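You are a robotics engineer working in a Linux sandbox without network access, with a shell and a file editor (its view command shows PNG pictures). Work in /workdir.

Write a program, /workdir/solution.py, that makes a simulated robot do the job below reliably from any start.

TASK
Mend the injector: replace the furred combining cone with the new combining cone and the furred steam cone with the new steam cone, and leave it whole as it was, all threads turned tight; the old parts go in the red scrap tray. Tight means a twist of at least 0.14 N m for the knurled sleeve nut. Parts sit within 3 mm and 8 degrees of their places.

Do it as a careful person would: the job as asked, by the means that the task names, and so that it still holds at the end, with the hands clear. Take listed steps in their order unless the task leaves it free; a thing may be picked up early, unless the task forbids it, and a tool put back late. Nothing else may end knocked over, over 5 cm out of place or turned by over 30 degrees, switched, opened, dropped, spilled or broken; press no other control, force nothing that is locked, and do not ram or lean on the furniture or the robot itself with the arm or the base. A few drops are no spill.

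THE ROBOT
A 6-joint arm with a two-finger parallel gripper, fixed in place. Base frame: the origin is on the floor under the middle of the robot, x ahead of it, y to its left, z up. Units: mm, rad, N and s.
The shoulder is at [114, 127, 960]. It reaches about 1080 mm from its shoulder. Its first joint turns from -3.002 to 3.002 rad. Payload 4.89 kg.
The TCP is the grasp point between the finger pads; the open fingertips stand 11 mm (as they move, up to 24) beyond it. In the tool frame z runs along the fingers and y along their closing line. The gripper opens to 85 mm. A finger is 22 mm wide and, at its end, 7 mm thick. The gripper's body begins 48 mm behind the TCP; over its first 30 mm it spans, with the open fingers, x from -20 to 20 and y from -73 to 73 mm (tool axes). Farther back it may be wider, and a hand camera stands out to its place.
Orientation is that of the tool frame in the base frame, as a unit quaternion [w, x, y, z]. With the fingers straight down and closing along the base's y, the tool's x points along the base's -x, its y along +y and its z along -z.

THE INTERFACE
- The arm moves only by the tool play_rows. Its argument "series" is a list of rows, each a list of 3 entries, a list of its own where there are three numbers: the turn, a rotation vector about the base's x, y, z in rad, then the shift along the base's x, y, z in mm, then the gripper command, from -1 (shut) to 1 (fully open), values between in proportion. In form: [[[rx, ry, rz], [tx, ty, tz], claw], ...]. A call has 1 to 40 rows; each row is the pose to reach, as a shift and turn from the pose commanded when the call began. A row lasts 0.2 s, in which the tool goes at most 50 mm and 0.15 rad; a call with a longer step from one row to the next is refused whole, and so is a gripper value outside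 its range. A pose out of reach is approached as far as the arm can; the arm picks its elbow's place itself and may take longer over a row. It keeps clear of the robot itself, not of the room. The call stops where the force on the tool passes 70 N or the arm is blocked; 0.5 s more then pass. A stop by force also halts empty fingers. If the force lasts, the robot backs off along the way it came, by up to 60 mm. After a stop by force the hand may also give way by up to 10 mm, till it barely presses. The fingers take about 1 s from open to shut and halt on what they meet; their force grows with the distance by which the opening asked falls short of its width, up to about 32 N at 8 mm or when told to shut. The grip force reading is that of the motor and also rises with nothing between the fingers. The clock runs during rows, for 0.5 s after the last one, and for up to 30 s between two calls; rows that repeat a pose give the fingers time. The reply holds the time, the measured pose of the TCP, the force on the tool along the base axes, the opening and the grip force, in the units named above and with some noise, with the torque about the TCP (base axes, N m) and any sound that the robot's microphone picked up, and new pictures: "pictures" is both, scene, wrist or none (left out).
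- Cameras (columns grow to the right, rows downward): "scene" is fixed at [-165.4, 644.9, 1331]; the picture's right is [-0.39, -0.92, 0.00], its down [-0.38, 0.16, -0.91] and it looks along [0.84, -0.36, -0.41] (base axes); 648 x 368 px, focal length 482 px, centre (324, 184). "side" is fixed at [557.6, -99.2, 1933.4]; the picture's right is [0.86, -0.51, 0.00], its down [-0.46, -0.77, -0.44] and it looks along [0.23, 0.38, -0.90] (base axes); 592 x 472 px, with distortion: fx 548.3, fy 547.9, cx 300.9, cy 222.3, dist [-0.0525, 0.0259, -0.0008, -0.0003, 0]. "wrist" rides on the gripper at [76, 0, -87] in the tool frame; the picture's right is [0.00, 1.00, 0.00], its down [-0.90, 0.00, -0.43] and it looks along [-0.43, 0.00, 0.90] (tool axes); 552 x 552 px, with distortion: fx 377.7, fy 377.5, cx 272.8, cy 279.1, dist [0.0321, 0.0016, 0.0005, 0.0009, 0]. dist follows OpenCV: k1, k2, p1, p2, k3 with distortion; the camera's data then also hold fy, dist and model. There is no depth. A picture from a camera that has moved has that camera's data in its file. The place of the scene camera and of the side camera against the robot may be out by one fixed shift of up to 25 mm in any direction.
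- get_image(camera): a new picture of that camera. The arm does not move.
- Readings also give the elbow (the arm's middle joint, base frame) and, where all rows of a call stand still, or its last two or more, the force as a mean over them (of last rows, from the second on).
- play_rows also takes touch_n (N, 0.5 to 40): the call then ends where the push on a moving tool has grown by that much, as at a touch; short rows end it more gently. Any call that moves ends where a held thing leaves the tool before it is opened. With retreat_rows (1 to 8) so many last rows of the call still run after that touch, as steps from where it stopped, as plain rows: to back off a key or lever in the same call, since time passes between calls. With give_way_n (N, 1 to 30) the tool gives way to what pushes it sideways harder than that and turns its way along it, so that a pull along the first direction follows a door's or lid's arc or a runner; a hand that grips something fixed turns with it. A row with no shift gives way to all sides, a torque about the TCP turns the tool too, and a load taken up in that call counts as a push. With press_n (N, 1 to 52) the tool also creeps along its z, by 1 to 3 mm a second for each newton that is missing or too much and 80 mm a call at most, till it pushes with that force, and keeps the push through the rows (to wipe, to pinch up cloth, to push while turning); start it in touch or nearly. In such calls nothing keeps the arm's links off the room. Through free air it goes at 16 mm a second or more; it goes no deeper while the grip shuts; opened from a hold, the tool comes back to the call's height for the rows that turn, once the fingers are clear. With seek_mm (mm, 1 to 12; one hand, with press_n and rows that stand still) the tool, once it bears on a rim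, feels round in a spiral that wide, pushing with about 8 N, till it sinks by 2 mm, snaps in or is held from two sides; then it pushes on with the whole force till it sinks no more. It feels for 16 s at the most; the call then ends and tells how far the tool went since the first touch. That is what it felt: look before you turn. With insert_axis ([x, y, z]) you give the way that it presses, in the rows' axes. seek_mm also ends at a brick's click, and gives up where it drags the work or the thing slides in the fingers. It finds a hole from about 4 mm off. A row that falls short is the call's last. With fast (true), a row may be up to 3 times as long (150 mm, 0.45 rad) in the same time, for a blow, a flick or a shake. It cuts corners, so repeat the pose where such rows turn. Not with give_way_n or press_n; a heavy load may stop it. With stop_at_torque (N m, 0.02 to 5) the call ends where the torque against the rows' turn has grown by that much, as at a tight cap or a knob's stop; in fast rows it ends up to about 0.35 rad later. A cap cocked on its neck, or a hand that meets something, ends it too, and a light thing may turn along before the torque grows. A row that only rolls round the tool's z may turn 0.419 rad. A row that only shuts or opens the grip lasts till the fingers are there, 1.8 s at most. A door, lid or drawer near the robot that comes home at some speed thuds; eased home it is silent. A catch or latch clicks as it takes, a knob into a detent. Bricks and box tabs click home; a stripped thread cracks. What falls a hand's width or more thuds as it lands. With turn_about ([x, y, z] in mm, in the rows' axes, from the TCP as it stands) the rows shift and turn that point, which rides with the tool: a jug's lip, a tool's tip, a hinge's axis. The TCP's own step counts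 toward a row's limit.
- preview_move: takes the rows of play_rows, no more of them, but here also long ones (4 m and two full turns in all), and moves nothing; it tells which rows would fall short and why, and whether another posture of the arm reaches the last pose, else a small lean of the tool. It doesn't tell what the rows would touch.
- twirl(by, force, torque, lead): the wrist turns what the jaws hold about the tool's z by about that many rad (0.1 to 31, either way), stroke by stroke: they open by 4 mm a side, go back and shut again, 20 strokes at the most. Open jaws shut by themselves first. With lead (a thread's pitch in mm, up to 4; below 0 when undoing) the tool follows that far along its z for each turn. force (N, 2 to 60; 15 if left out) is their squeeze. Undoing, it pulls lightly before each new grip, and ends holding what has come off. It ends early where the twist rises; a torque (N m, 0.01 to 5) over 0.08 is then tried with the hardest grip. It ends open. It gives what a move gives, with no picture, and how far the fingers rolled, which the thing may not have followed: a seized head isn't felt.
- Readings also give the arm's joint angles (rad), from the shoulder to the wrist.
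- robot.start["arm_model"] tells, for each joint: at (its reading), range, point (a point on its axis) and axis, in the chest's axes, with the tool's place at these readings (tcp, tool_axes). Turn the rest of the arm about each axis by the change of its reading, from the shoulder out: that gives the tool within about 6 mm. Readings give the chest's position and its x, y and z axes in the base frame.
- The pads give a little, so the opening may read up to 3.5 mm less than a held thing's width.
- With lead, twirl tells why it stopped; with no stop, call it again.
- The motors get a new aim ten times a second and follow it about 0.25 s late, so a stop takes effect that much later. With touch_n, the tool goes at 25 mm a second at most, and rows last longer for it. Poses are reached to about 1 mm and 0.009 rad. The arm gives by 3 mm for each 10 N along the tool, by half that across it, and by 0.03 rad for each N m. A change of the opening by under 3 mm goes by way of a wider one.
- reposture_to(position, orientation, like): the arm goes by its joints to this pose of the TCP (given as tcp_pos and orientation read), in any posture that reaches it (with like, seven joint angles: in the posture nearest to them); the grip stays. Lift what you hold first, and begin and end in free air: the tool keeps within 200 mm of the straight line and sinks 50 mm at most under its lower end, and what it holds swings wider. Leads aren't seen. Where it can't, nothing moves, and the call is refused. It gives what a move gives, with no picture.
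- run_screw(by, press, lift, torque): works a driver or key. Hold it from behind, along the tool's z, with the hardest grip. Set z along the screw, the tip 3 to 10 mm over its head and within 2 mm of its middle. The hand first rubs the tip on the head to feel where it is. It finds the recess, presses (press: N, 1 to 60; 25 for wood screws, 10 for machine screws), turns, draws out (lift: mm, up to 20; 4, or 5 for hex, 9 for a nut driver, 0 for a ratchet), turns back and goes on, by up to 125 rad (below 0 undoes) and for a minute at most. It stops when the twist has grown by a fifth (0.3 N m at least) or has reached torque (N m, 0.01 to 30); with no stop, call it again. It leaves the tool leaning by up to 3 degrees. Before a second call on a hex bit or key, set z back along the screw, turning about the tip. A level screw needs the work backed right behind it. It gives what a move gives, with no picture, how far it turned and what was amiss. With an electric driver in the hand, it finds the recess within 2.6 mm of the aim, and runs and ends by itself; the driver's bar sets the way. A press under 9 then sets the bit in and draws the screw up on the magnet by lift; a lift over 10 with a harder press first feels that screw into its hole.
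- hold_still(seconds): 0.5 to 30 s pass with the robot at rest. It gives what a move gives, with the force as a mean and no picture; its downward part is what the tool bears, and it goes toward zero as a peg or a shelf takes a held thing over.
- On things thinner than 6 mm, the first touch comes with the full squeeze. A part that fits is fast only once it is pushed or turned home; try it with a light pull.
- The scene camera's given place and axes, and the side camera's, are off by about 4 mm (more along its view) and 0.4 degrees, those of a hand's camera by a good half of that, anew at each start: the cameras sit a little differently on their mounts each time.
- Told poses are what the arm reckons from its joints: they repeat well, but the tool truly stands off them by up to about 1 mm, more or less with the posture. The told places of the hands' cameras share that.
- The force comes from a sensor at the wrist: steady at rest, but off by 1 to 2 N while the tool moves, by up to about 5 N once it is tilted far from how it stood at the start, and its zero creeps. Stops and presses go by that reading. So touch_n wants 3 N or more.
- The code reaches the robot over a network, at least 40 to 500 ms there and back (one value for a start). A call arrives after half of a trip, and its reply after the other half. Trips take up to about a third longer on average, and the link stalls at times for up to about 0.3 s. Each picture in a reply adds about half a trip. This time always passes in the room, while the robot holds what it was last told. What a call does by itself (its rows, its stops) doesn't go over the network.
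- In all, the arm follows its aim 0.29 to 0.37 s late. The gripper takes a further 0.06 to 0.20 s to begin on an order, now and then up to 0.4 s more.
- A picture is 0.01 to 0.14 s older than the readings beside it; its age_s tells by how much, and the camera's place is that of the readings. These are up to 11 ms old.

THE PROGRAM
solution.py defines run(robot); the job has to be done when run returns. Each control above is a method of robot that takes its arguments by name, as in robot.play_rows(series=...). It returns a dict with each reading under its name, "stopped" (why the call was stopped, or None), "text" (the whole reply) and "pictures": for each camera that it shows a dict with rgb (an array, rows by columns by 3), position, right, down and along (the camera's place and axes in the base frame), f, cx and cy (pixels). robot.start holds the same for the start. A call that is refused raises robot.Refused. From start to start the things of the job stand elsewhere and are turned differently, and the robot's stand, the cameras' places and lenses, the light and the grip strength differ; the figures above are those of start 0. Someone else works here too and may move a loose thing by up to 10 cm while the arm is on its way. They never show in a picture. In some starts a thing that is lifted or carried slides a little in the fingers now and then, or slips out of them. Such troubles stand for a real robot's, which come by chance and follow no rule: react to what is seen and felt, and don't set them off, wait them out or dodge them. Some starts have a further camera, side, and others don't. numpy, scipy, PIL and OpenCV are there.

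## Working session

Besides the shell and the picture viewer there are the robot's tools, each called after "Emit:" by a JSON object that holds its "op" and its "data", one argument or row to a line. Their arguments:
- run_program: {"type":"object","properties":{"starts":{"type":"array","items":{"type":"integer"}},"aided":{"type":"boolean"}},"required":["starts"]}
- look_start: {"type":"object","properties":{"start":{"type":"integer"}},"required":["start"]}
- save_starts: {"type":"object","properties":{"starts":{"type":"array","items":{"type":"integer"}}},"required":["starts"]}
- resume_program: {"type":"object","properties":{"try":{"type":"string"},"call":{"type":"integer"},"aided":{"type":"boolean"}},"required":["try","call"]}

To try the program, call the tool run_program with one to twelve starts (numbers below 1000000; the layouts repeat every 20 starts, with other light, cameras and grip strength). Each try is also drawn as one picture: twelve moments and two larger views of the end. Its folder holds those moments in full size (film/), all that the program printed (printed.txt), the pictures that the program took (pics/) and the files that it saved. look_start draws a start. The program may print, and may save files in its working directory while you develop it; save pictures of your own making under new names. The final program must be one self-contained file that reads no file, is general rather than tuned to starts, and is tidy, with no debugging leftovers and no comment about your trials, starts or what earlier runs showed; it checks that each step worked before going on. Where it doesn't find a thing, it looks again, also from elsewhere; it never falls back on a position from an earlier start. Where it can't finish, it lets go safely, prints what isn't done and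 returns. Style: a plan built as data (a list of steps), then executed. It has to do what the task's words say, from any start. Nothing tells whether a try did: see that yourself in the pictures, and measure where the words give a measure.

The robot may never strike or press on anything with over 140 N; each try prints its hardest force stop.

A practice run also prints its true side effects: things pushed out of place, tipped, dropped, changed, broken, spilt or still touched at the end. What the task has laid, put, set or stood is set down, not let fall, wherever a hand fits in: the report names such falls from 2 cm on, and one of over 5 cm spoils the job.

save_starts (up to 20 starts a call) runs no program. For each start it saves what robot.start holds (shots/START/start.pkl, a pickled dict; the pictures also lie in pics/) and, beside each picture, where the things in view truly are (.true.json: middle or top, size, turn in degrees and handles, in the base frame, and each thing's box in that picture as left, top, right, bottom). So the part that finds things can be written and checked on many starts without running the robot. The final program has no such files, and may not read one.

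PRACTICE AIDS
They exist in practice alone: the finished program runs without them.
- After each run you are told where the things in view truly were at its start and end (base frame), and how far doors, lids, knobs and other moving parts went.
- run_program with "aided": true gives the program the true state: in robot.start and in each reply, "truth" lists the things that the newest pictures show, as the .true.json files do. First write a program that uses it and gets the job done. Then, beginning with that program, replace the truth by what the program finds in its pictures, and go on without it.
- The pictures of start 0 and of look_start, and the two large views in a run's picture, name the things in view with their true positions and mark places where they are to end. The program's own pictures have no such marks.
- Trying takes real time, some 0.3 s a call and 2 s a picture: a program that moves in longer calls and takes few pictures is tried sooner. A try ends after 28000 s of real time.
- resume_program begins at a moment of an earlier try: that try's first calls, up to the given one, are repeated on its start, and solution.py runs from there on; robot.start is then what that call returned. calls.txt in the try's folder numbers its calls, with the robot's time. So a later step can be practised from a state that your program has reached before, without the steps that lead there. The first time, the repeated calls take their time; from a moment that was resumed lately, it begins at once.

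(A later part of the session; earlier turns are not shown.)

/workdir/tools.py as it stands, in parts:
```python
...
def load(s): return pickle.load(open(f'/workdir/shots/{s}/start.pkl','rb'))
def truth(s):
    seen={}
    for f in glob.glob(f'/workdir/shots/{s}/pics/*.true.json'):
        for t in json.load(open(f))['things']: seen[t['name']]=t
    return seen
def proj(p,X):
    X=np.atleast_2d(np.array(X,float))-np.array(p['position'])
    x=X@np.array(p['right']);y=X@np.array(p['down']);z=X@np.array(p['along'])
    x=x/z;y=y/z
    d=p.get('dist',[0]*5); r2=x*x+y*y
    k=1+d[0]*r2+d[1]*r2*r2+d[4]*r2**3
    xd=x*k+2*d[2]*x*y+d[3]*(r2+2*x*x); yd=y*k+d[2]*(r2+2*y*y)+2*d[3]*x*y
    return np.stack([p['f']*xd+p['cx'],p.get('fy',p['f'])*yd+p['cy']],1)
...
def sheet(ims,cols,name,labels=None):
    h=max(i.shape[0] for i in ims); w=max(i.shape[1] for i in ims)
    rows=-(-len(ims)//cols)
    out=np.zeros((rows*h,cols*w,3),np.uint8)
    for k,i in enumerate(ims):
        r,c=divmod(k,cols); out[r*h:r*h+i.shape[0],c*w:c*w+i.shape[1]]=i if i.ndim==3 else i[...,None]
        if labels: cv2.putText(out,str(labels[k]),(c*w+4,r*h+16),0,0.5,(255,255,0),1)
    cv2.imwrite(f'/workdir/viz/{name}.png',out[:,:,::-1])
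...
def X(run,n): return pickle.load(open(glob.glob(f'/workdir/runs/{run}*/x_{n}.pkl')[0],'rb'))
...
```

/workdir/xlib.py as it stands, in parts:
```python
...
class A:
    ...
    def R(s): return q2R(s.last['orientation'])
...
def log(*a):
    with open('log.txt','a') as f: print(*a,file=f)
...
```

View /workdir/viz/s.png

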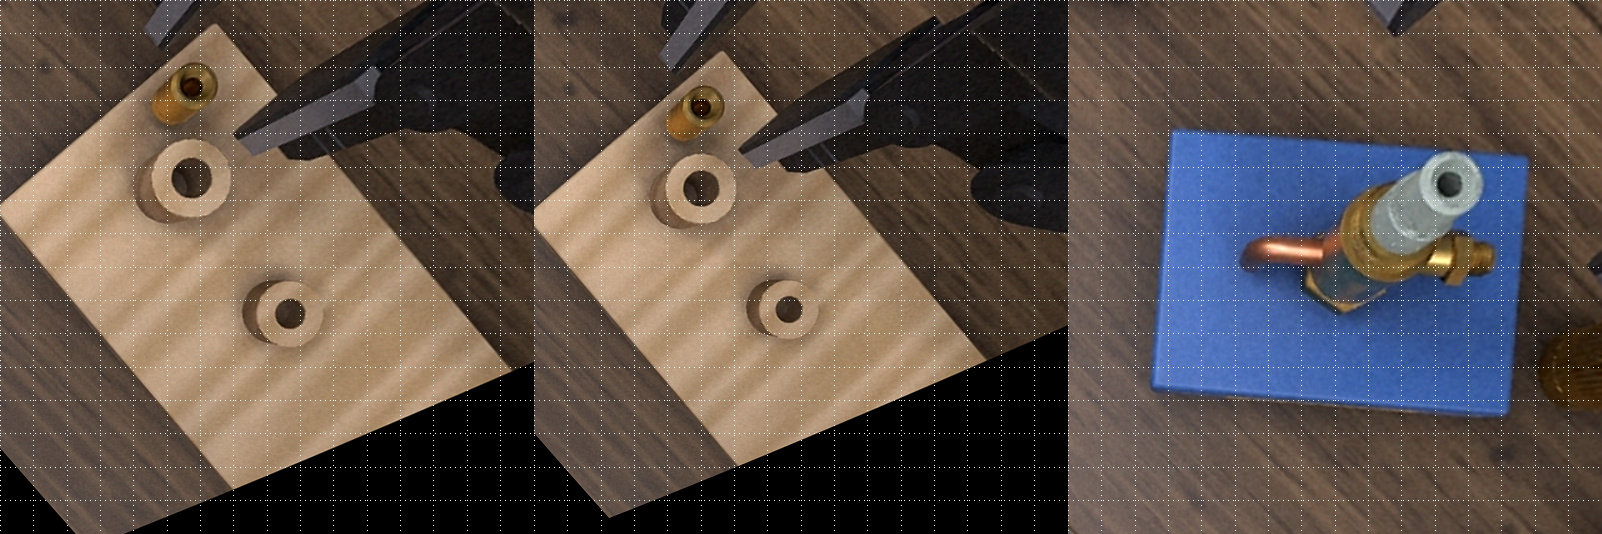

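```bash
cd /workdir; python3 -c "
from tools import *
from scipy.spatial.transform import Rotation as Rot
import os
c=[]
for s in map(int,os.listdir('shots')):
    d=load(s);q=d['orientation'];R=Rot.from_quat(q[1:]+q[:1]).as_matrix();p=np.array(d['tcp_pos'])
    for n in ('scene','side'):
        P=d['pictures'][n];uv=proj(P,[p+R@[0,0,20],p+R@[0,0,-170],p+R@[100,0,-90]]);h,w=P['rgb'].shape[:2]
        v=p-P['position'];dist=np.linalg.norm(v)
        if (uv>5).all() and (uv<[w-5,h-5]).all() and v@P['along']>0: c.append((s,n,round(P['f']/dist,2),np.round(v@R/dist,2)))
c.sort(key=lambda x:abs(x[3][2]))
for x in c[:8]: print(x)
ims=[]
for s,n,_,v in c[:6]:
    d=load(s);q=d['orientation'];R=Rot.from_quat(q[1:]+q[:1]).as_matrix();p=np.array(d['tcp_pos']);P=d['pictures'][n]
    a,b=np.meshgrid(np.arange(-130,130,.5),np.arange(-220,40,.5))
    ax=0 if abs(v[1])>abs(v[0]) else 1
    pts=p+a.ravel()[:,None]*R[:,ax]+b.ravel()[:,None]*R[:,2]
    uv=proj(P,pts).reshape(a.shape+(2,)).astype(np.float32)
    im=cv2.remap(P['rgb'],uv[...,0],uv[...,1],cv2.INTER_CUBIC); im=(255*(im/255.)**.6).astype(np.uint8)
    for k in range(20,520,40): im[::6,k]=(255,255,0)
    for k in range(0,520,40): im[k,::6]=(255,255,0)
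    im[440,::2]=(255,0,0); im[::2,260]=(255,0,0); cv2.putText(im,f'{s} {n} '+'xy'[ax],(5,15),0,.5,(0,255,0),1)
    ims.append(im)
sheet(ims,3,'s')
"
```

```text
(22, 'scene', np.float64(0.31), array([1.  , 0.07, 0.01]))
(19, 'scene', np.float64(0.68), array([0.28, 0.96, 0.09]))
(5, 'scene', np.float64(0.35), array([0.36, 0.93, 0.1 ]))
(96, 'scene', np.float64(0.49), array([0.37, 0.92, 0.12]))
(17, 'scene', np.float64(0.58), array([0.21, 0.97, 0.14]))
(7, 'scene', np.float64(0.37), array([ 0.09, -0.96,  0.25]))
(15, 'scene', np.float64(0.47), array([ 0.56, -0.78,  0.28]))
(12, 'scene', np.float64(0.79), array([-0.93,  0.22,  0.28]))
```

View /workdir/viz/s.png

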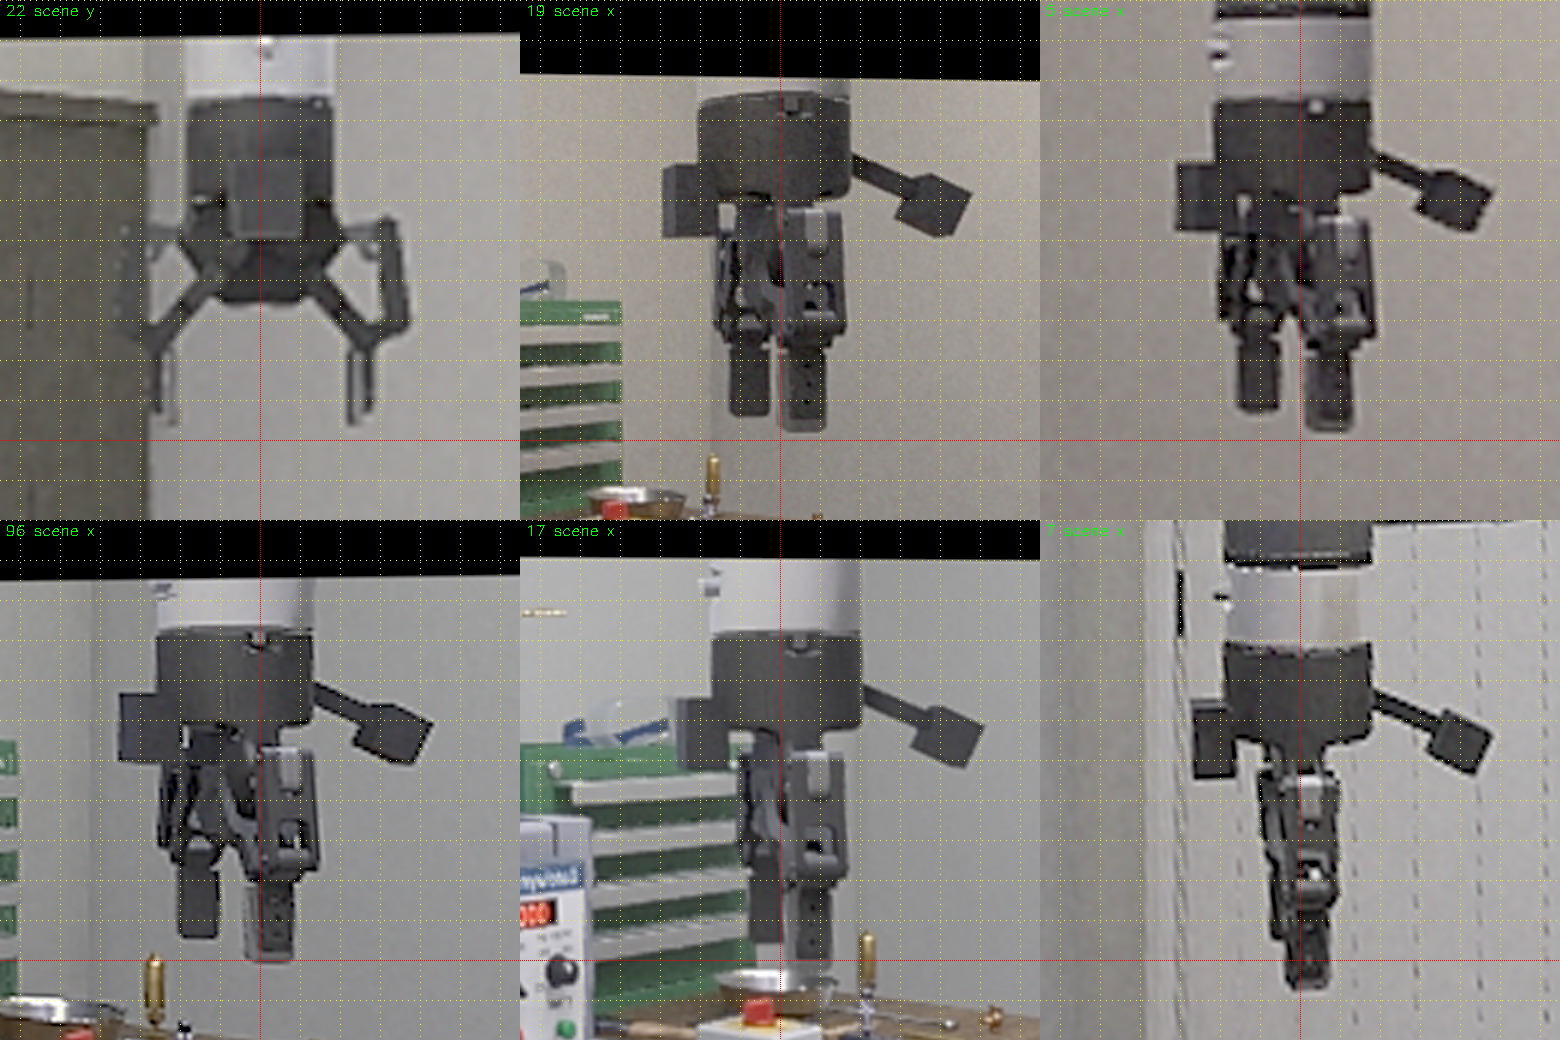

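```bash
mkdir -p /workdir/src; cd /workdir/src; cat > 1_model.py <<'E'
"""Mend the injector: swap both furred cones for the new ones and screw the sleeve nut tight again.

The job is the list PLAN at the end of this file. Everything is found with the wrist camera, which
is calibrated on the injector itself; heights are confirmed by touch. Lengths are in mm, angles in
rad. A part's pose is the middle of its head's face and its axis, from the head towards the tip.
"""
import itertools
from collections import namedtuple
from dataclasses import dataclass
from functools import cached_property, lru_cache

import cv2
import numpy as np
from scipy.optimize import least_squares
from scipy.spatial.transform import Rotation

UP = np.array([0.0, 0.0, 1.0])
Pose = namedtuple("Pose", "at axis")
ToolPose = namedtuple("ToolPose", "tcp axes")


class Mishap(Exception):
    """Something did not go as planned; the step can be tried again after a fresh look."""


# ---------------------------------------------------------------- the things of the job

@dataclass(frozen=True)
class Shape:
    """A turned part. Profiles and rings are (depth below the head's face, radius)."""
    pieces: tuple       # convex stretches of the profile, the head first
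    rings: tuple        # circular edges that show on the head's face
    seat: float         # height of the head's face over the bench when the part is home
    depths: tuple = ()  # how far the fingertips may reach down the upright head, best first
    sag: float = 0.0    # how steeply the axis points down when the part lies on its side

    @property
    def head(self):
        return self.pieces[0][-1][0]

    @property
    def radius(self):
        return self.pieces[0][-1][1]

    @property
    def length(self):
        return self.pieces[-1][-1][0]


SLEEVE = Shape(pieces=(((0, 11.3), (2.3, 13.5), (42, 13.6)),),
               rings=((0, 11.3), (0, 3.0)), seat=112, depths=(32, 24, 16))
COMBINING = Shape(pieces=(((0, 7.0), (0.5, 7.5), (13, 7.5)), ((13, 5.2), (20, 5.2), (28, 3.3))),
                  rings=((0, 7.0), (0, 5.0), (1.2, 3.9)), seat=92, depths=(11, 9, 7), sag=0.26)
STEAM = Shape(pieces=(((0, 4.9), (1.2, 6.0), (15, 6.0)), ((15, 3.6), (22, 2.2))),
              rings=((0, 4.9), (0, 3.8), (1.4, 2.4), (1.2, 6.0)), seat=107, depths=(12, 9, 7))
MOUTH = Shape(pieces=(((0, 9.0), (9, 9.5)),), rings=((0, 9.0), (0, 6.4), (1.2, 5.3)), seat=79)

Part = namedtuple("Part", "name shape colour")
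BODY = Part("injector body", MOUTH, "brass")
NUT = Part("sleeve nut", SLEEVE, "brass")
OLD_STEAM = Part("furred steam cone", STEAM, "furred")
OLD_COMBINING = Part("furred combining cone", COMBINING, "furred")
NEW_STEAM = Part("new steam cone", STEAM, "brass")
NEW_COMBINING = Part("new combining cone", COMBINING, "brass")

Slab = namedtuple("Slab", "name colour length width height")
TRAY = Slab("scrap tray", "red", 150, 110, 28)
BASE = Slab("injector base", "blue", 110, 80, 23)
BOARD = Slab("cone board", "pale", 150, 90, 10)
TRAY_FLOOR = 4
BOARD_SOCKETS = ((0, 10, 21), (45, 11.5, 26))  # (place along the board, radius, height)
TALL = 300                                     # height given to whatever is not recognised

THREAD_PITCH = 1.0
TIGHT_TORQUE = 0.20   # N m; the job asks for 0.14 at least
LEAST_TORQUE = 0.16


# ---------------------------------------------------------------- geometry

def unit(vector):
    return vector / np.linalg.norm(vector, axis=-1, keepdims=True)


def level(angle):
    """Horizontal unit vector(s) with the given heading."""
    return np.stack([np.cos(angle), np.sin(angle), np.zeros_like(angle, dtype=float)], axis=-1)


def heading(vector):
    return np.arctan2(vector[..., 1], vector[..., 0])


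def wrap(angle):
    return (angle + np.pi) % (2 * np.pi) - np.pi


def grid(*ranges):
    return np.array(list(itertools.product(*ranges)), dtype=float)


def tool_axes(yaw, lean=0.0):
    """Tool pointing down with its camera facing along yaw; lean swings the fingers that way."""
    yaw, lean = np.broadcast_arrays(np.asarray(yaw, float), np.asarray(lean, float))
    y = level(yaw + np.pi / 2)
    z = level(yaw) * np.sin(lean)[..., None] - UP * np.cos(lean)[..., None]
    return np.stack([np.cross(y, z), y, z], axis=-1)


def spokes(axis, count):
    """Unit vectors all round the axis (or axes), at right angles to it."""
    first = unit(np.cross(axis, [0.31, 0.89, 0.33]))
    second = np.cross(axis, first)
    angles = np.linspace(0, 2 * np.pi, count, endpoint=False)[:, None]
    return first[..., None, :] * np.cos(angles) + second[..., None, :] * np.sin(angles)


def outline(shape, pose):
    """Points on each convex piece of a part."""
    around = spokes(pose.axis, 16)
    return [np.concatenate([pose.at + depth * pose.axis + radius * around for depth, radius in piece])
            for piece in shape.pieces]


def middle(shape, pose):
    return pose.at + pose.axis * shape.length / 2


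def resting(shape, centre, axis, floor):
    """Pose of a part that rests on a level surface with its middle over a given spot."""
    at = np.array([centre[0], centre[1], 0.0]) - axis * shape.length / 2
    lowest = min(at[2] + depth * axis[2] - radius * np.hypot(axis[0], axis[1])
                 for piece in shape.pieces for depth, radius in piece)
    return Pose(at + UP * (floor - lowest), axis)


def lying_axis(angle, sag):
    return level(angle) * np.cos(sag) - UP * np.sin(sag)


def is_upright(pose):
    return pose.axis[2] < -0.8


def climb(score, start, steps, halvings):
    """Pattern search for the best of score, which rates a batch of parameter rows."""
    best, steps = np.array(start, float), np.array(steps, float)
    moves = np.vstack([np.eye(len(best)), -np.eye(len(best))])
    top = score(best[None])[0]
    for _ in range(halvings):
        for _ in range(8):
            trials = best + moves * steps
            scores = score(trials)
            if scores.max() <= top:
                break
            best, top = trials[scores.argmax()], scores.max()
        steps /= 2
    return best, top


# ---------------------------------------------------------------- the hand

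PAD_HALF_WIDTH = 11
PAD_LENGTH = 38


def fingertip(opening):
    """How far the fingertips stand beyond the TCP; they swing on links as the hand shuts."""
    return np.sqrt(57.2 ** 2 - (opening / 2 - 5.5) ** 2) - 32.7


def hand_boxes(opening):
    """Boxes (lower corner, upper corner) in the tool frame that hold the fingers and their links."""
    half, tip = opening / 2, fingertip(opening)
    one_side = [((-11, half, tip - 7), (11, half + 7.5, tip)),
                ((-11, half, tip - PAD_LENGTH), (11, half + 13, tip - 7)),
                ((-20, half, tip - 54), (20, half + 32, tip - PAD_LENGTH)),
                ((-22, 0, -100), (22, 76, min(tip - 54, -40)))]
    return one_side + [((low[0], -high[1], low[2]), (high[0], -low[1], high[2])) for low, high in one_side]


@lru_cache(maxsize=None)
def hand_points(opening):
    """Points on the outside of the hand, dense on the fingers and padded farther back."""
    camera, plug = ((38, -24, -122), (105, 24, -76)), ((-61, -24, -124), (-33, 24, -74))
    points = []
    for low, high in hand_boxes(opening) + [camera, plug]:
        spacing = 4 if high[2] > -10 else 16
        lattice = grid(*[np.linspace(a, b, int(np.ceil((b - a) / spacing)) + 1) for a, b in zip(low, high)])
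        on_faces = (np.isclose(lattice, low) | np.isclose(lattice, high)).sum(axis=1)
        points.append(lattice[on_faces >= (2 if high[2] > -10 else 1)])
    points += [43 * spokes(UP, 14) - UP * back for back in (95, 130, 170, 210, 250, 290)]
    return np.concatenate(points).astype(np.float32)


E
cat > 2_vision.py <<'E'
# ---------------------------------------------------------------- pictures

class View:
    """One undistorted wrist picture. mount (shift, turn) is the shared correction of the camera."""

    def __init__(self, picture, tool, opening, mount):
        self.tool, self.opening, self.mount = tool, opening, mount
        self.lens = np.array([[picture["f"], 0, picture["cx"]],
                              [0, picture.get("fy", picture["f"]), picture["cy"]], [0, 0, 1]])
        self.told_position = np.array(picture["position"], float)
        self.told_axes = np.column_stack([picture["right"], picture["down"], picture["along"]])
        rgb = cv2.undistort(picture["rgb"], self.lens, np.array(picture.get("dist", [0] * 5), float))
        self.log = np.log(cv2.GaussianBlur(rgb.astype(np.float32), (0, 0), 0.6) + 6)
        smooth = cv2.GaussianBlur(self.log, (0, 0), 0.6)
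        self.bright = smooth[..., 1]
        self.yellowness = smooth[..., 1] - smooth[..., 2]
        self.redness = smooth[..., 0] - smooth[..., 1]
        self.place_camera()

    def place_camera(self):
        self.position = self.told_position + self.told_axes @ self.mount[:3]
        self.axes = self.told_axes @ Rotation.from_rotvec(self.mount[3:]).as_matrix()

    def pixels(self, points):
        seen = (points - self.position) @ (self.axes @ self.lens.T)
        return seen[..., :2] / np.maximum(seen[..., 2:], 1.0)

    def mm_per_pixel(self, point):
        return max((point - self.position) @ self.axes[:, 2], 1.0) / self.lens[0, 0]

    def sample(self, image, points):
        flat = self.pixels(points).astype(np.float32).reshape(-1, 2)
        rows = np.resize(flat, (len(flat) // 1024 + 1, 1024, 2))
        values = cv2.remap(image, rows, None, cv2.INTER_LINEAR)
        return values.reshape(-1, *image.shape[2:])[:len(flat)].reshape(points.shape[:-1] + image.shape[2:])

    def flatten(self, image, area, height):
        """The image laid out on a level plane, on the cells of an Area."""
        cells = np.column_stack([[area.step, 0, 0], [0, area.step, 0],
                                 np.append(area.corner, height) - self.position])
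        seen = self.lens @ self.axes.T @ cells
        return cv2.warpPerspective(image.astype(np.float32), seen, (area.size, area.size),
                                   flags=cv2.INTER_LINEAR | cv2.WARP_INVERSE_MAP)

    def shows(self, point):
        return self.sample(self.free, point[None])[0] > 0.5

    @cached_property
    def free(self):
        """1 where the picture shows the room, 0 on its border and where the hand hides it."""
        mask = np.zeros(self.bright.shape, np.uint8)
        mask[8:-8, 8:-8] = 1
        for low, high in hand_boxes(self.opening):
            corners = grid(*zip(np.array(low) - 2.5, np.array(high) + 2.5))
            pixels = self.pixels(self.tool.tcp + corners @ self.tool.axes.T)
            cv2.fillConvexPoly(mask, cv2.convexHull(np.clip(pixels, -3000, 3000).astype(np.int32)), 0)
        return mask.astype(np.float32)

    @cached_property
    def wood(self):
        warmth = self.yellowness + self.redness
        return (warmth > 0.15) & (self.yellowness > 0.0) & (self.redness > 0.04) & (self.redness < 0.45)

    @cached_property
    def red(self):
        return (self.redness > 0.45) & (self.yellowness < 0.25)

    @cached_property
    def blue(self):
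        return (self.yellowness < -0.22) & (self.redness < -0.15)

    @cached_property
    def pale(self):
        wood = self.wood & (self.yellowness < 0.42) & (self.free > 0)
        if wood.sum() < 500:
            return wood
        return wood & (self.bright > np.percentile(self.bright[wood], 30) + 0.55)

    @cached_property
    def brass(self):
        """0 to 1: how much yellower than the wood round it a pixel is, or whether it glints."""
        plain = (self.wood & (self.yellowness < 0.38)).astype(np.float32)
        share = cv2.blur(plain, (61, 61)) + 0.02
        background = (cv2.blur(self.yellowness * plain, (61, 61)) + 0.02 * 0.2) / share
        yellow = np.clip((self.yellowness - background - 0.08) / 0.26, 0, 1) * (self.redness < 0.75)
        glint = (self.bright > 5.45) & (self.redness < 0.08) & (self.yellowness > 0.1)
        return np.maximum(yellow, glint).astype(np.float32)

    @cached_property
    def furred(self):
        """0 to 1: how well a pixel matches the grey-green of scale."""
        grey = np.clip((0.07 - self.redness) / 0.06, 0, 1) * (self.redness > -0.25)
        return (grey * np.clip((self.yellowness + 0.2) / 0.1, 0, 1)).astype(np.float32)


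class Area:
    """A square of cells on the bench; arrays over it are indexed [y, x]."""

    def __init__(self, centre, reach, step):
        self.step, self.size = step, int(2 * reach / step)
        self.corner = np.array(centre[:2], float) - reach

    def cells(self, points):
        return (np.asarray(points)[..., :2] - self.corner) / self.step

    def places(self, cells):
        return self.corner + np.asarray(cells) * self.step

    def look_up(self, values, points, *leading):
        cells = np.clip(np.rint(self.cells(points)), 0, self.size - 1).astype(int)
        return values[(*leading, cells[..., 1], cells[..., 0])]


def blobs(mask, least_area):
    contours, _ = cv2.findContours(mask.astype(np.uint8), cv2.RETR_EXTERNAL, cv2.CHAIN_APPROX_SIMPLE)
    return [contour for contour in contours if cv2.contourArea(contour) >= least_area]


def disc(radius):
    return cv2.getStructuringElement(cv2.MORPH_ELLIPSE, (2 * radius + 1, 2 * radius + 1))


# ---------------------------------------------------------------- finding slabs

Placed = namedtuple("Placed", "centre yaw")


def footprints(views, slab, area, bench):
    """Per cell: how many views show the slab's colour both at its foot and top, and how many could."""
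    votes = np.zeros((2, area.size, area.size), np.float32)
    for view in views:
        solid = np.zeros(view.bright.shape, np.uint8)
        mask = cv2.morphologyEx(getattr(view, slab.colour).astype(np.uint8), cv2.MORPH_OPEN, disc(1))
        cv2.drawContours(solid, blobs(mask, 150), -1, 1, cv2.FILLED)
        for count, image in zip(votes, (solid * view.free, view.free)):
            count += np.minimum(*[view.flatten(image, area, bench + rise) for rise in (0, slab.height)])
    return votes


def find_slab(views, slab, area, bench):
    """Where a rectangle of the slab's colour and size stands, and its misfit; or None."""
    shown, seen = footprints(views, slab, area, bench)
    mask = (shown > 0.6 * seen) & (shown > min(len(views), 2) - 0.5)
    found = []
    for contour in blobs(mask, 0.5 * slab.length * slab.width / area.step ** 2):
        cell, sides, degrees = cv2.minAreaRect(contour)
        yaw = np.radians(degrees + (90 if sides[1] > sides[0] else 0))
        misfit = np.abs(np.sort(sides) * area.step - (slab.width, slab.length)).sum()
        found.append((misfit, Placed(np.append(area.places(cell), bench), yaw)))
    misfit, placed = min(found, key=lambda entry: entry[0], default=(np.inf, None))
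    return placed if misfit < 30 else None


def find_bench_height(views, area, heights):
    """The height at which two views agree best on a tray-sized red patch, or None."""
    def agreement(height):
        if find_slab(views, TRAY, area, height) is None:
            return 0.0
        shown, seen = footprints(views, TRAY, area, height)
        return (shown > 1.5).sum() / ((shown > 0.5) & (seen > 1.5)).sum()

    agreements = [agreement(height) for height in heights]
    return heights[int(np.argmax(agreements))] if max(agreements) > 0.6 else None


# ---------------------------------------------------------------- finding parts

def edge_strength(view, at, axis, rings, near_side_only=False):
    """Mean strength (0 to 1) of the picture's edges on the rings, for a batch of poses."""
    around = spokes(axis, 32)
    gap = 0.9 * view.mm_per_pixel(at.mean(axis=0))
    weight = np.ones(around.shape[:-1])
    if near_side_only:
        towards = view.position - at
        towards = unit(towards - axis * (towards * axis).sum(axis=-1, keepdims=True))
        weight = np.clip((around * towards[:, None]).sum(axis=-1) - 0.4, 0, 1)
    total = 0.0
    for depth, radius in rings:
        centres = (at + depth * axis)[:, None]
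        inner, outer = (view.sample(view.log, centres + (radius + side) * around) for side in (-gap, gap))
        step = np.linalg.norm(inner - outer, axis=-1)
        total = total + (weight * step / (step + 0.3)).sum(axis=-1) / weight.sum(axis=-1)
    return total / len(rings)


def spot_rings(view, shape, guess, reach):
    """Middle of an upright part's face, sought at the height of guess, and how clear it stands out."""
    def strength(shifts):
        at = guess + np.pad(shifts, ((0, 0), (0, 1)))
        return edge_strength(view, at, -UP, shape.rings)

    step = 1.2 * view.mm_per_pixel(guess)
    line = np.arange(-reach, reach + step, step)
    shifts = grid(line, line)
    strengths = strength(shifts)
    shift, top = climb(strength, shifts[strengths.argmax()], (step / 2, step / 2), 4)
    return guess + np.append(shift, 0), top - np.median(strengths)


def triangulate(views, spots, height, doubt):
    """The point where the sight lines to the spots meet, near a height; and their worst miss."""
    rows, values = [UP[None] * 0.3 / doubt], [[height * 0.3 / doubt]]
    for view, spot in zip(views, spots):
        sight = unit(spot - view.position)
        rows.append(np.eye(3) - np.outer(sight, sight))
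        values.append(rows[-1] @ spot)
    point = np.linalg.lstsq(np.vstack(rows), np.concatenate(values), rcond=None)[0]
    return point, max(np.linalg.norm(row @ point - value) for row, value in zip(rows[1:], values[1:]))


def solve_mount(views, pixels, point, height_doubt):
    """Correct the camera's mount so that one point explains the pixels; gives the point and misfit."""
    mount = views[0].mount

    def residuals(values):
        mount[:] = values[3:]
        errors = []
        for view, pixel in zip(views, pixels):
            view.place_camera()
            errors.append((view.pixels(values[:3]) - pixel) * view.mm_per_pixel(point) / 0.15)
        return np.concatenate(errors + [values[3:6] / 3, values[6:] / 0.005, [(values[2] - point[2]) / height_doubt]])

    best = least_squares(residuals, np.concatenate([point, mount]), x_scale=[1] * 6 + [0.005] * 3).x
    return best[:3], 0.15 * np.abs(residuals(best)[:2 * len(views)]).max()


class Silhouettes:
    """Compares a part's outline with the patches of its colour round one place in several views."""
    SIZE = 112

    def __init__(self, views, part, centre):
        self.shape, self.patches = part.shape, []
        for view in views:
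            if not view.shows(centre):
                continue
            zoom = view.mm_per_pixel(centre) * self.SIZE / (2.4 * part.shape.length)
            offset = self.SIZE / 2 - zoom * view.pixels(centre)
            warp = np.column_stack([zoom * np.eye(2), offset])
            may_hide = view.blue | view.red
            colour, weight = (cv2.warpAffine(image.astype(np.float32), warp, (self.SIZE, self.SIZE))
                              for image in (getattr(view, part.colour), view.free * (1 - 0.6 * may_hide)))
            self.patches.append((view, zoom, offset, colour, weight, (2 * colour - 1) * weight))

    def masks(self, pose):
        pieces = outline(self.shape, pose)
        for view, zoom, offset, *_ in self.patches:
            mask = np.zeros((self.SIZE, self.SIZE), np.uint8)
            for piece in pieces:
                pixels = (16 * (view.pixels(piece) * zoom + offset)).astype(np.int32)
                cv2.fillConvexPoly(mask, cv2.convexHull(pixels), 1, shift=4)
            yield mask

    def gain(self, pose):
        return sum(float((mask * patch[-1]).sum()) for mask, patch in zip(self.masks(pose), self.patches))

    def overlap(self, pose):
        """Share of the outline and of the colour round it that coincide, in the better views."""
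        shares = []
        for mask, (*_, colour, weight, _) in zip(self.masks(pose), self.patches):
            near = cv2.dilate(mask, disc(12))
            shares.append((mask * colour * weight).sum() / (np.maximum(mask, near * colour) * weight + 1e-6).sum())
        return float(np.mean(sorted(shares)[len(shares) // 3:]))


def fit_part(views, part, centre, floors):
    """Best pose of a part resting near centre, standing on either end or lying; and its overlap."""
    shape, silhouettes = part.shape, Silhouettes(views, part, centre)
    if len(silhouettes.patches) < min(len(views), 2):
        return None, 0.0
    fits = []
    for sag, floor in itertools.product({np.pi / 2, -np.pi / 2, 0.0, shape.sag}, floors):
        def pose(values):
            return resting(shape, values, lying_axis(values[2], sag), floor)

        def gain(rows):
            return np.array([silhouettes.gain(pose(row)) for row in rows])

        angles = [0.0] if abs(sag) > 1 else np.arange(0, 2 * np.pi, np.pi / 6)
        starts = grid([centre[0]], [centre[1]], angles)
        starts[:, :2] += level(starts[:, 2])[:, :2] * np.cos(sag) * 0.1 * shape.length
        best, top = climb(gain, starts[gain(starts).argmax()], (2.4, 2.4, 0.24), 4)
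        fits.append((top, pose(best)))
    best = max(fits, key=lambda fit: fit[0])[1]
    return best, silhouettes.overlap(best)


def colour_spots(views, colour, area, bench, allowed):
    """Places low over the bench at which most views show the colour, the clearest first."""
    rises, maps = (7, 16, 26, 36), []
    for rise in rises:
        shown = sum(view.flatten(getattr(view, colour) * view.free, area, bench + rise) for view in views)
        seen = sum(view.flatten(view.free, area, bench + rise) for view in views)
        share = shown / np.maximum(seen, min(len(views), 2))
        maps.append(cv2.GaussianBlur(share, (0, 0), 3 / area.step) * allowed)
    best = np.max(maps, axis=0)
    spots = []
    while best.max() > 0.3 and len(spots) < 12:
        row, column = np.unravel_index(best.argmax(), best.shape)
        rise = rises[int(np.argmax([layer[row, column] for layer in maps]))]
        spots.append(np.append(area.places((column, row)), bench + rise))
        cv2.circle(best, (int(column), int(row)), int(15 / area.step), 0, -1)
    return spots


E
cd ..; cat > off.py <<'E'
from tools import *
import time
exec(open('src/1_model.py').read()+open('src/2_vision.py').read())
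def V(run,n,mount):
    x=X(run,n);l=x['last'];q=l['orientation']
    return View(x['pic'],ToolPose(np.array(l['tcp_pos']),Rotation.from_quat(q[1:]+q[:1]).as_matrix()),l['gripper_width'],mount)
np.set_printoptions(precision=2,suppress=True,linewidth=200)
E
cat > t1.py <<'E'
from off import *
for s in (4,9,14,17,25,31):
    run=f'006_start{s}';T=pickle.load(open(f'runs/{run}/truth.pkl','rb'));mount=np.zeros(6)
    nut=np.array(T['knurled sleeve nut']['centre'])+[0,0,21]
    ks=[V(run,f'k{i}',mount) for i in range(7)];ks=[v for v in ks if v.shows(nut) and v.mm_per_pixel(nut)<0.65]
    sp=[spot_rings(v,SLEEVE,nut,7) for v in ks]
    px=[v.pixels(a) for v,(a,_) in zip(ks,sp)]
    p0,m0=solve_mount(ks,px,nut,20); p,m=solve_mount(ks,px,nut,0.2)
    print(s,'clear',np.array([c for _,c in sp]),'free',p0-nut,round(m0,2),'fixed',p-nut,round(m,2),mount[:3],mount[3:]*1000)
    vs=[V(run,f's{i}',mount) for i in range(6)]
    area=Area(nut,520,1);t=time.time()
    for sl in (TRAY,BASE,BOARD):
        P=find_slab(vs,sl,area,860); print('   ',sl.name,P and (P.centre[:2],round(np.degrees(P.yaw))),end='')
    print('  z',find_bench_height(vs[1:3],Area(nut,600,4),np.arange(700,1000,6)),round(time.time()-t,1))
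    t=time.time()
    a2=Area(nut,400,2)
    sps=colour_spots(vs,'brass',a2,860,1.0)
    for c in sps:
        print('      spot',c,end=' ')
        for part in (NEW_COMBINING,NEW_STEAM):
            po,ov=fit_part(vs,part,c,(860,870))
            if po: print(f'{ov:.2f}',middle(part.shape,po).round(1),po.axis,end=' | ')
        print()
    print('   t',round(time.time()-t,1))
    for part,pre,nm in ((NEW_COMBINING,'c','new combining cone'),(NEW_STEAM,'m','new steam cone')):
        c=np.array(T[nm]['centre']);cs=[V(run,f'{pre}{i}',mount) for i in range(3)]
        po,ov=fit_part(cs,part,c+[2,-1,0],(860,870)); print('   close',nm,T[nm]['tilt'],f'{ov:.2f}',middle(part.shape,po)-c,po.axis,end=' ')
        if is_upright(po):
            sp=[spot_rings(v,part.shape,po.at,4) for v in cs];p,m=triangulate(cs,[a for a,_ in sp],po.at[2],5)
            print('ring',p-c-UP*part.shape.length/2,round(m,2),np.array([c for _,c in sp]),end='')
        print()
E
python3 t1.py
```

```text
4 clear [0.32 0.3  0.43 0.46 0.48 0.44 0.31] free [-0.32  0.03 -2.56] 0.27 fixed [-0.33  0.02 -0.01] 0.27 [-0.21  0.31 -2.17] [-1.37  3.53  3.38]
    scrap tray (array([537.38, 646.27]), 126)    injector base (array([653.03, 514.32]), 144)    cone board (array([738.56, 366.42]), 138)  z 862 0.9
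      spot [774. 369. 886.] 0.80 [774.  368.7 884. ] [ 0.  0. -1.] | 0.71 [775.5 369.  881. ] [ 0.  0. -1.] | 
      spot [840. 327. 867.] 0.52 [841.5 325.8 874. ] [0. 0. 1.] | 0.62 [843.5 324.5 866. ] [ 0.45 -0.89  0.  ] | 
      spot [496. 835. 867.] 
      spot [788. 367. 867.] 0.80 [773.6 368.8 884. ] [ 0.  0. -1.] | 0.71 [775.7 369.1 881. ] [ 0.  0. -1.] | 
      spot [826. 325. 896.] 0.53 [842.2 326.2 874. ] [0. 0. 1.] | 0.62 [843.8 324.4 866. ] [ 0.5  -0.87  0.  ] | 
      spot [674. 507. 896.] 0.20 [694.7 516.6 874. ] [0. 0. 1.] | 0.20 [697.4 514.8 871. ] [0. 0. 1.] | 
      spot [504. 823. 867.] 
      spot [504. 807. 896.] 
      spot [652. 557. 896.] 0.23 [647.8 551.6 884. ] [ 0.  0. -1.] | 0.21 [646. 557. 881.] [ 0.  0. -1.] | 
      spot [500. 849. 867.] 
      spot [984. 113. 886.] 
      spot [650. 571. 876.] 0.23 [648.8 553.  884. ] [ 0.  0. -1.] | 0.22 [647.  557.8 881. ] [ 0.  0. -1.] | 
   t 2.4
   close new combining cone 0 0.86 [ 0.2 -0.1  0. ] [ 0.  0. -1.] ring [-0.41  0.27  0.02] 0.56 [0.14 0.19 0.22]
   close new steam cone 90 0.80 [-0.   -0.29  0.  ] [-0.58  0.82  0.  ] 
9 clear [0.34 0.53 0.5  0.35 0.54 0.36] free [ 0.12 -0.07 -5.32] 0.13 fixed [ 0.15 -0.08 -0.02] 0.14 [ 0.   -1.04 -6.02] [-2.15 -1.47 -2.64]
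    scrap tray (array([490.6 , 530.63]), 135)    injector base (array([665.45, 613.2 ]), 99)    cone board (array([761.27, 313.19]), 117)  z 862 0.9
      spot [ 418. 1008.  867.] 0.52 [417.7 994.6 877.5] [ 0.94 -0.34  0.  ] | 0.41 [415.2 998.4 876. ] [-0.94  0.35  0.  ] | 
      spot [420. 994. 876.] 0.49 [421.1 995.4 877. ] [ 0.93  0.27 -0.26] | 0.41 [415.1 995.1 876. ] [-0.89  0.45  0.  ] | 
      spot [ 452. 1006.  896.] 0.49 [ 440.3 1009.   877. ] [-0.73 -0.64 -0.26] | 0.47 [ 441.4 1013.2  876. ] [-0.89 -0.46  0.  ] | 
      spot [420. 974. 896.] 0.53 [423.6 991.9 877.5] [-0.74 -0.67  0.  ] | 0.43 [420.  993.1 876. ] [-0.74 -0.67  0.  ] | 
      spot [ 438. 1010.  876.] 0.47 [ 439.3 1008.6  877. ] [-0.77 -0.58 -0.26] | 0.46 [ 438.5 1008.9  876. ] [-0.87 -0.5   0.  ] | 
      spot [444. 994. 896.] 0.59 [419.9 994.  877.5] [ 0.93 -0.38  0.  ] | 0.56 [428.6 998.7 876. ] [ 0.97 -0.23  0.  ] | 
      spot [432. 982. 896.] 0.61 [413. 992. 877.] [ 0.73 -0.64 -0.26] | 0.45 [416.3 991.5 876. ] [ 0.86 -0.51  0.  ] | 
      spot [ 406. 1000.  876.] 0.52 [412.  995.4 877.5] [-0.92  0.39  0.  ] | 0.45 [412.7 996.5 876. ] [ 0.87 -0.5   0.  ] | 
      spot [408. 982. 896.] 0.53 [423.4 992.2 877.5] [-0.77 -0.63  0.  ] | 0.44 [418.7 997.1 876. ] [0.77 0.63 0.  ] | 
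      spot [502. 756. 867.] 0.63 [505.5 753.7 877. ] [ 0.72 -0.65 -0.26] | 0.52 [502.3 754.4 876. ] [-0.03 -1.    0.  ] | 
      spot [766. 332. 886.] 0.81 [763.6 332.6 884. ] [ 0.  0. -1.] | 0.72 [765.4 331.7 881. ] [ 0.  0. -1.] | 
      spot [650. 956. 867.] 0.68 [655.6 961.3 867. ] [ 0.56  0.79 -0.26] | 0.64 [650.5 951.9 876. ] [0.6 0.8 0. ] | 
   t 2.5
   close new combining cone 0 0.88 [ 0.5 -0.4  0. ] [ 0.  0. -1.] ring [ 0.57 -0.31 -1.36] 0.32 [0.16 0.16 0.21]
   close new steam cone 0 0.85 [ 0.2 -1.   0. ] [ 0.  0. -1.] ring [ 0.66 -0.69 -1.08] 0.2 [0.22 0.19 0.18]
14 clear [0.39 0.32 0.39 0.47 0.52 0.43 0.35] free [-1.71 -0.14 -0.48] 0.11 fixed [-1.71 -0.14 -0.  ] 0.11 [ 0.74 -0.3  -0.67] [-3.95  3.73 -2.49]
    scrap tray (array([455.99, 668.3 ]), 131)    injector base (array([564.05, 559.26]), 130)    cone board (array([672.79, 424.23]), 146)  z 862 1.0
      spot [430. 896. 867.] 0.63 [431.2 894.6 877.5] [0.09 1.   0.  ] | 0.53 [428.6 900.3 866. ] [-0.71  0.7   0.  ] | 
      spot [430. 880. 886.] 0.61 [431.2 898.3 874. ] [0. 0. 1.] | 0.56 [434.  890.1 876. ] [ 0.92 -0.4   0.  ] | 
      spot [630. 508. 876.] 0.68 [631.8 508.9 874. ] [0. 0. 1.] | 0.80 [630.9 508.3 871. ] [ 0.  0. -1.] | 
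      spot [432. 866. 896.] 0.62 [431.4 888.2 884. ] [0. 0. 1.] | 0.51 [430.8 884.  881. ] [ 0.  0. -1.] | 
      spot [432. 910. 867.] 0.62 [430.8 904.1 867.5] [0.09 1.   0.  ] | 0.52 [430.8 883.9 881. ] [ 0.  0. -1.] | 
      spot [756. 376. 867.] 0.62 [751.2 380.1 867.5] [-0.98  0.19  0.  ] | 0.52 [754.3 380.3 866. ] [-0.91  0.41  0.  ] | 
      spot [442. 888. 876.] 0.61 [430.6 898.2 874. ] [0. 0. 1.] | 0.52 [430.6 884.4 881. ] [ 0.  0. -1.] | 
      spot [742. 378. 886.] 0.62 [751.2 380.1 867.5] [-0.98  0.18  0.  ] | 0.51 [752.3 377.5 876. ] [ 0.89 -0.45  0.  ] | 
      spot [430. 924. 867.] 
      spot [578. 550. 896.] 0.20 [601.1 557.2 874. ] [0. 0. 1.] | 0.18 [602. 538. 871.] [0. 0. 1.] | 
      spot [444. 874. 886.] 0.62 [432.  888.4 884. ] [0. 0. 1.] | 0.55 [431.1 883.  881. ] [ 0.  0. -1.] | 
      spot [560. 598. 896.] 0.23 [562.4 599.8 884. ] [ 0.  0. -1.] | 0.23 [562.4 603.7 881. ] [ 0.  0. -1.] | 
   t 2.8
   close new combining cone 75 0.75 [-1.62  0.7   0.5 ] [-0.98  0.22  0.  ] 
   close new steam cone 0 0.85 [-2.2 -0.1  0. ] [ 0.  0. -1.] ring [-1.67 -0.21 -0.82] 0.21 [0.2  0.19 0.18]
17 clear [0.35 0.34 0.38 0.47 0.46 0.39 0.31] free [-0.73  0.75 -1.22] 0.21 fixed [-0.73  0.75 -0.01] 0.22 [2.51 0.84 0.06] [-2.78 -0.47 -3.22]
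    scrap tray (array([561.01, 602.66]), 148)    injector base (array([689.44, 485.47]), 113)    cone board (array([817.56, 362.87]), 134)  z 862 0.6
      spot [537. 794. 867.] 0.58 [537.6 791.7 877.5] [-0.12  0.99  0.  ] | 0.52 [536.6 794.8 866. ] [-0.88  0.47  0.  ] | 
      spot [791. 240. 886.] 0.81 [792.5 239.7 874. ] [ 0.  0. -1.] | 0.68 [790.7 240.  881. ] [ 0.  0. -1.] | 
      spot [535. 780. 886.] 0.60 [536.8 787.7 877.5] [ 0.03 -1.    0.  ] | 0.53 [540.2 785.4 876. ] [ 0.89 -0.46  0.  ] | 
      spot [539. 766. 896.] 0.60 [536.6 787.8 877.5] [-0. -1.  0.] | 0.49 [536.6 794.3 866. ] [-0.41  0.91  0.  ] | 
      spot [539. 810. 867.] 0.59 [537.8 791.5 877.5] [-0.15  0.99  0.  ] | 0.46 [537.8 791.2 876. ] [0.12 0.99 0.  ] | 
      spot [549. 782. 876.] 0.56 [537.  788.9 884. ] [0. 0. 1.] | 0.55 [537.2 787.1 876. ] [-0.86  0.51  0.  ] | 
      spot [759. 438. 867.] 0.41 [757.8 439.2 874. ] [0. 0. 1.] | 0.53 [757.4 441.5 866. ] [-0.82  0.58  0.  ] | 
      spot [805. 238. 867.] 0.81 [792.4 239.8 874. ] [ 0.  0. -1.] | 0.67 [790.9 240.4 881. ] [ 0.  0. -1.] | 
      spot [691. 526. 896.] 0.27 [691. 532. 884.] [ 0.  0. -1.] | 0.28 [691.3 535.6 881. ] [ 0.  0. -1.] | 
      spot [699. 470. 896.] 0.22 [727.8 477.7 867.5] [0.98 0.19 0.  ] | 0.00 [670.5 462.5 871. ] [0. 0. 1.] | 
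      spot [693. 540. 876.] 0.28 [690.6 533.1 884. ] [ 0.  0. -1.] | 0.28 [691.2 536.1 881. ] [ 0.  0. -1.] | 
      spot [779. 248. 896.] 0.81 [792.8 239.6 874. ] [ 0.  0. -1.] | 0.67 [791.  240.2 881. ] [ 0.  0. -1.] | 
   t 2.9
   close new combining cone 0 0.89 [-0.4  0.2  0. ] [ 0.  0. -1.] ring [-1.56  0.88  0.67] 0.45 [0.17 0.2  0.22]
   close new steam cone 92 0.69 [-0.9   1.51  0.  ] [-0.42  0.91  0.  ] 
25 clear [0.31 0.31 0.45 0.43 0.47 0.49 0.33] free [-0.07  1.22 -4.83] 0.15 fixed [-0.07  1.21 -0.02] 0.15 [-0.26  2.79 -3.9 ] [-0.05  0.15  2.22]
    scrap tray (array([437.01, 741.02]), 116)    injector base (array([588.79, 583.66]), 175)    cone board (array([663.14, 424.32]), 134)  z 868 0.6
      spot [434. 895. 867.] 0.57 [431.6 897.8 877.5] [-0.24  0.97  0.  ] | 0.59 [433.5 899.1 866. ] [ 0.95 -0.31  0.  ] | 
      spot [710. 371. 886.] 0.68 [711.8 371.6 874. ] [ 0.  0. -1.] | 0.77 [710.9 371.6 881. ] [ 0.  0. -1.] | 
      spot [436. 877. 886.] 0.58 [432.1 900.1 874. ] [0. 0. 1.] | 0.57 [429.7 901.4 866. ] [-0.51  0.86  0.  ] | 
      spot [480. 559. 886.] 0.71 [480. 559. 874.] [ 0.  0. -1.] | 0.62 [480. 559. 881.] [0. 0. 1.] | 
      spot [438. 863. 896.] 0.56 [433.2 890.6 884. ] [0. 0. 1.] | 0.53 [432.  892.8 876. ] [-0.24  0.97  0.  ] | 
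      spot [432. 909. 867.] 
      spot [896. 181. 886.] 
      spot [616. 589. 896.] 0.27 [617.2 585.1 884. ] [ 0.  0. -1.] | 0.12 [646. 583. 871.] [ 0.  0. -1.] | 
      spot [932. 343. 876.] 0.19 [943.1 346.6 867. ] [ 0.96 -0.06 -0.26] | 0.19 [940.6 345.4 866. ] [-1.  0.  0.] | 
      spot [918. 341. 896.] 0.21 [939.9 343.4 867. ] [ 0.97  0.   -0.26] | 0.18 [940.3 345.4 866. ] [1.   0.04 0.  ] | 
      spot [582. 625. 896.] 0.22 [578.4 615.4 884. ] [ 0.  0. -1.] | 0.20 [576.6 616.  881. ] [ 0.  0. -1.] | 
      spot [946. 347. 867.] 0.18 [946.3 347.  867. ] [ 0.97  0.   -0.26] | 0.19 [941.7 345.9 866. ] [-0.99 -0.1   0.  ] | 
   t 2.1
   close new combining cone 0 0.88 [-0.7  0.8  0. ] [ 0.  0. -1.] ring [-0.7   0.72 -1.26] 0.17 [0.14 0.17 0.17]
   close new steam cone 0 0.84 [0.2 0.8 0. ] [ 0.  0. -1.] ring [ 0.28  0.42 -0.81] 0.17 [0.14 0.14 0.16]
31 clear [0.31 0.32 0.39 0.29 0.34 0.32] free [-1.2   0.09  0.39] 0.28 fixed [-1.2  0.1  0. ] 0.27 [-1.38  2.25  3.16] [ 1.55  0.29 -3.82]
    scrap tray (array([491.02, 796.55]), 133)    injector base (array([598. , 667.5]), 135)    cone board (array([678.75, 508.75]), 135)  z 862 0.6
      spot [668. 613. 876.] 0.83 [666.5 612.4 874. ] [ 0.  0. -1.] | 0.67 [666.8 612.4 881. ] [0. 0. 1.] | 
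      spot [612. 499. 876.] 0.64 [613.8 499.6 874. ] [0. 0. 1.] | 0.81 [612.6 499.6 871. ] [ 0.  0. -1.] | 
      spot [970. 403. 867.] 0.40 [959.3 402.8 877. ] [-0.88 -0.41 -0.26] | 0.38 [960.3 402.5 876. ] [-0.92 -0.39  0.  ] | 
      spot [954. 403. 886.] 0.38 [962.5 404.  877. ] [-0.89 -0.38 -0.26] | 0.37 [963.7 404.1 876. ] [0.89 0.45 0.  ] | 
      spot [940. 401. 896.] 0.38 [960.1 403.4 877. ] [-0.88 -0.39 -0.26] | 0.37 [960.2 402.8 876. ] [0.97 0.24 0.  ] | 
      spot [984. 407. 867.] 0.40 [959.7 403.4 877. ] [-0.89 -0.37 -0.26] | 0.39 [965.8 404.6 876. ] [0.87 0.49 0.  ] | 
      spot [996. 415. 867.] 0.40 [978.1 406.6 867.5] [0.94 0.35 0.  ] | 0.41 [980.5 406.7 866. ] [0.93 0.37 0.  ] | 
      spot [962. 415. 896.] 0.39 [965.6 405.3 877.5] [0.94 0.34 0.  ] | 0.41 [963.7 403.1 876. ] [-0.87 -0.5   0.  ] | 
      spot [996. 399. 867.] 0.37 [981.  406.3 867.5] [0.98 0.2  0.  ] | 0.39 [976.2 405.6 871. ] [0. 0. 1.] | 
      spot [976. 419. 886.] 0.41 [968.8 406.6 877.5] [0.93 0.36 0.  ] | 0.39 [970.5 406.2 876. ] [-0.89 -0.45  0.  ] | 
      spot [654. 609. 896.] 0.83 [666.3 612.3 874. ] [ 0.  0. -1.] | 0.68 [666.6 612.6 881. ] [0. 0. 1.] | 
      spot [900. 321. 876.] 0.37 [914.7 322.2 867. ] [ 0.96 -0.06 -0.26] | 0.43 [913.6 321.  866. ] [1.   0.06 0.  ] | 
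   t 2.8
   close new combining cone 0 0.89 [-1.   0.2  0. ] [ 0.  0. -1.] ring [-1.53  0.29  0.11] 0.26 [0.18 0.21 0.21]
   close new steam cone 0 0.87 [-1.3  0.5  0. ] [ 0.  0. -1.] ring [-2.18  0.23  1.56] 0.28 [0.21 0.19 0.18]
```

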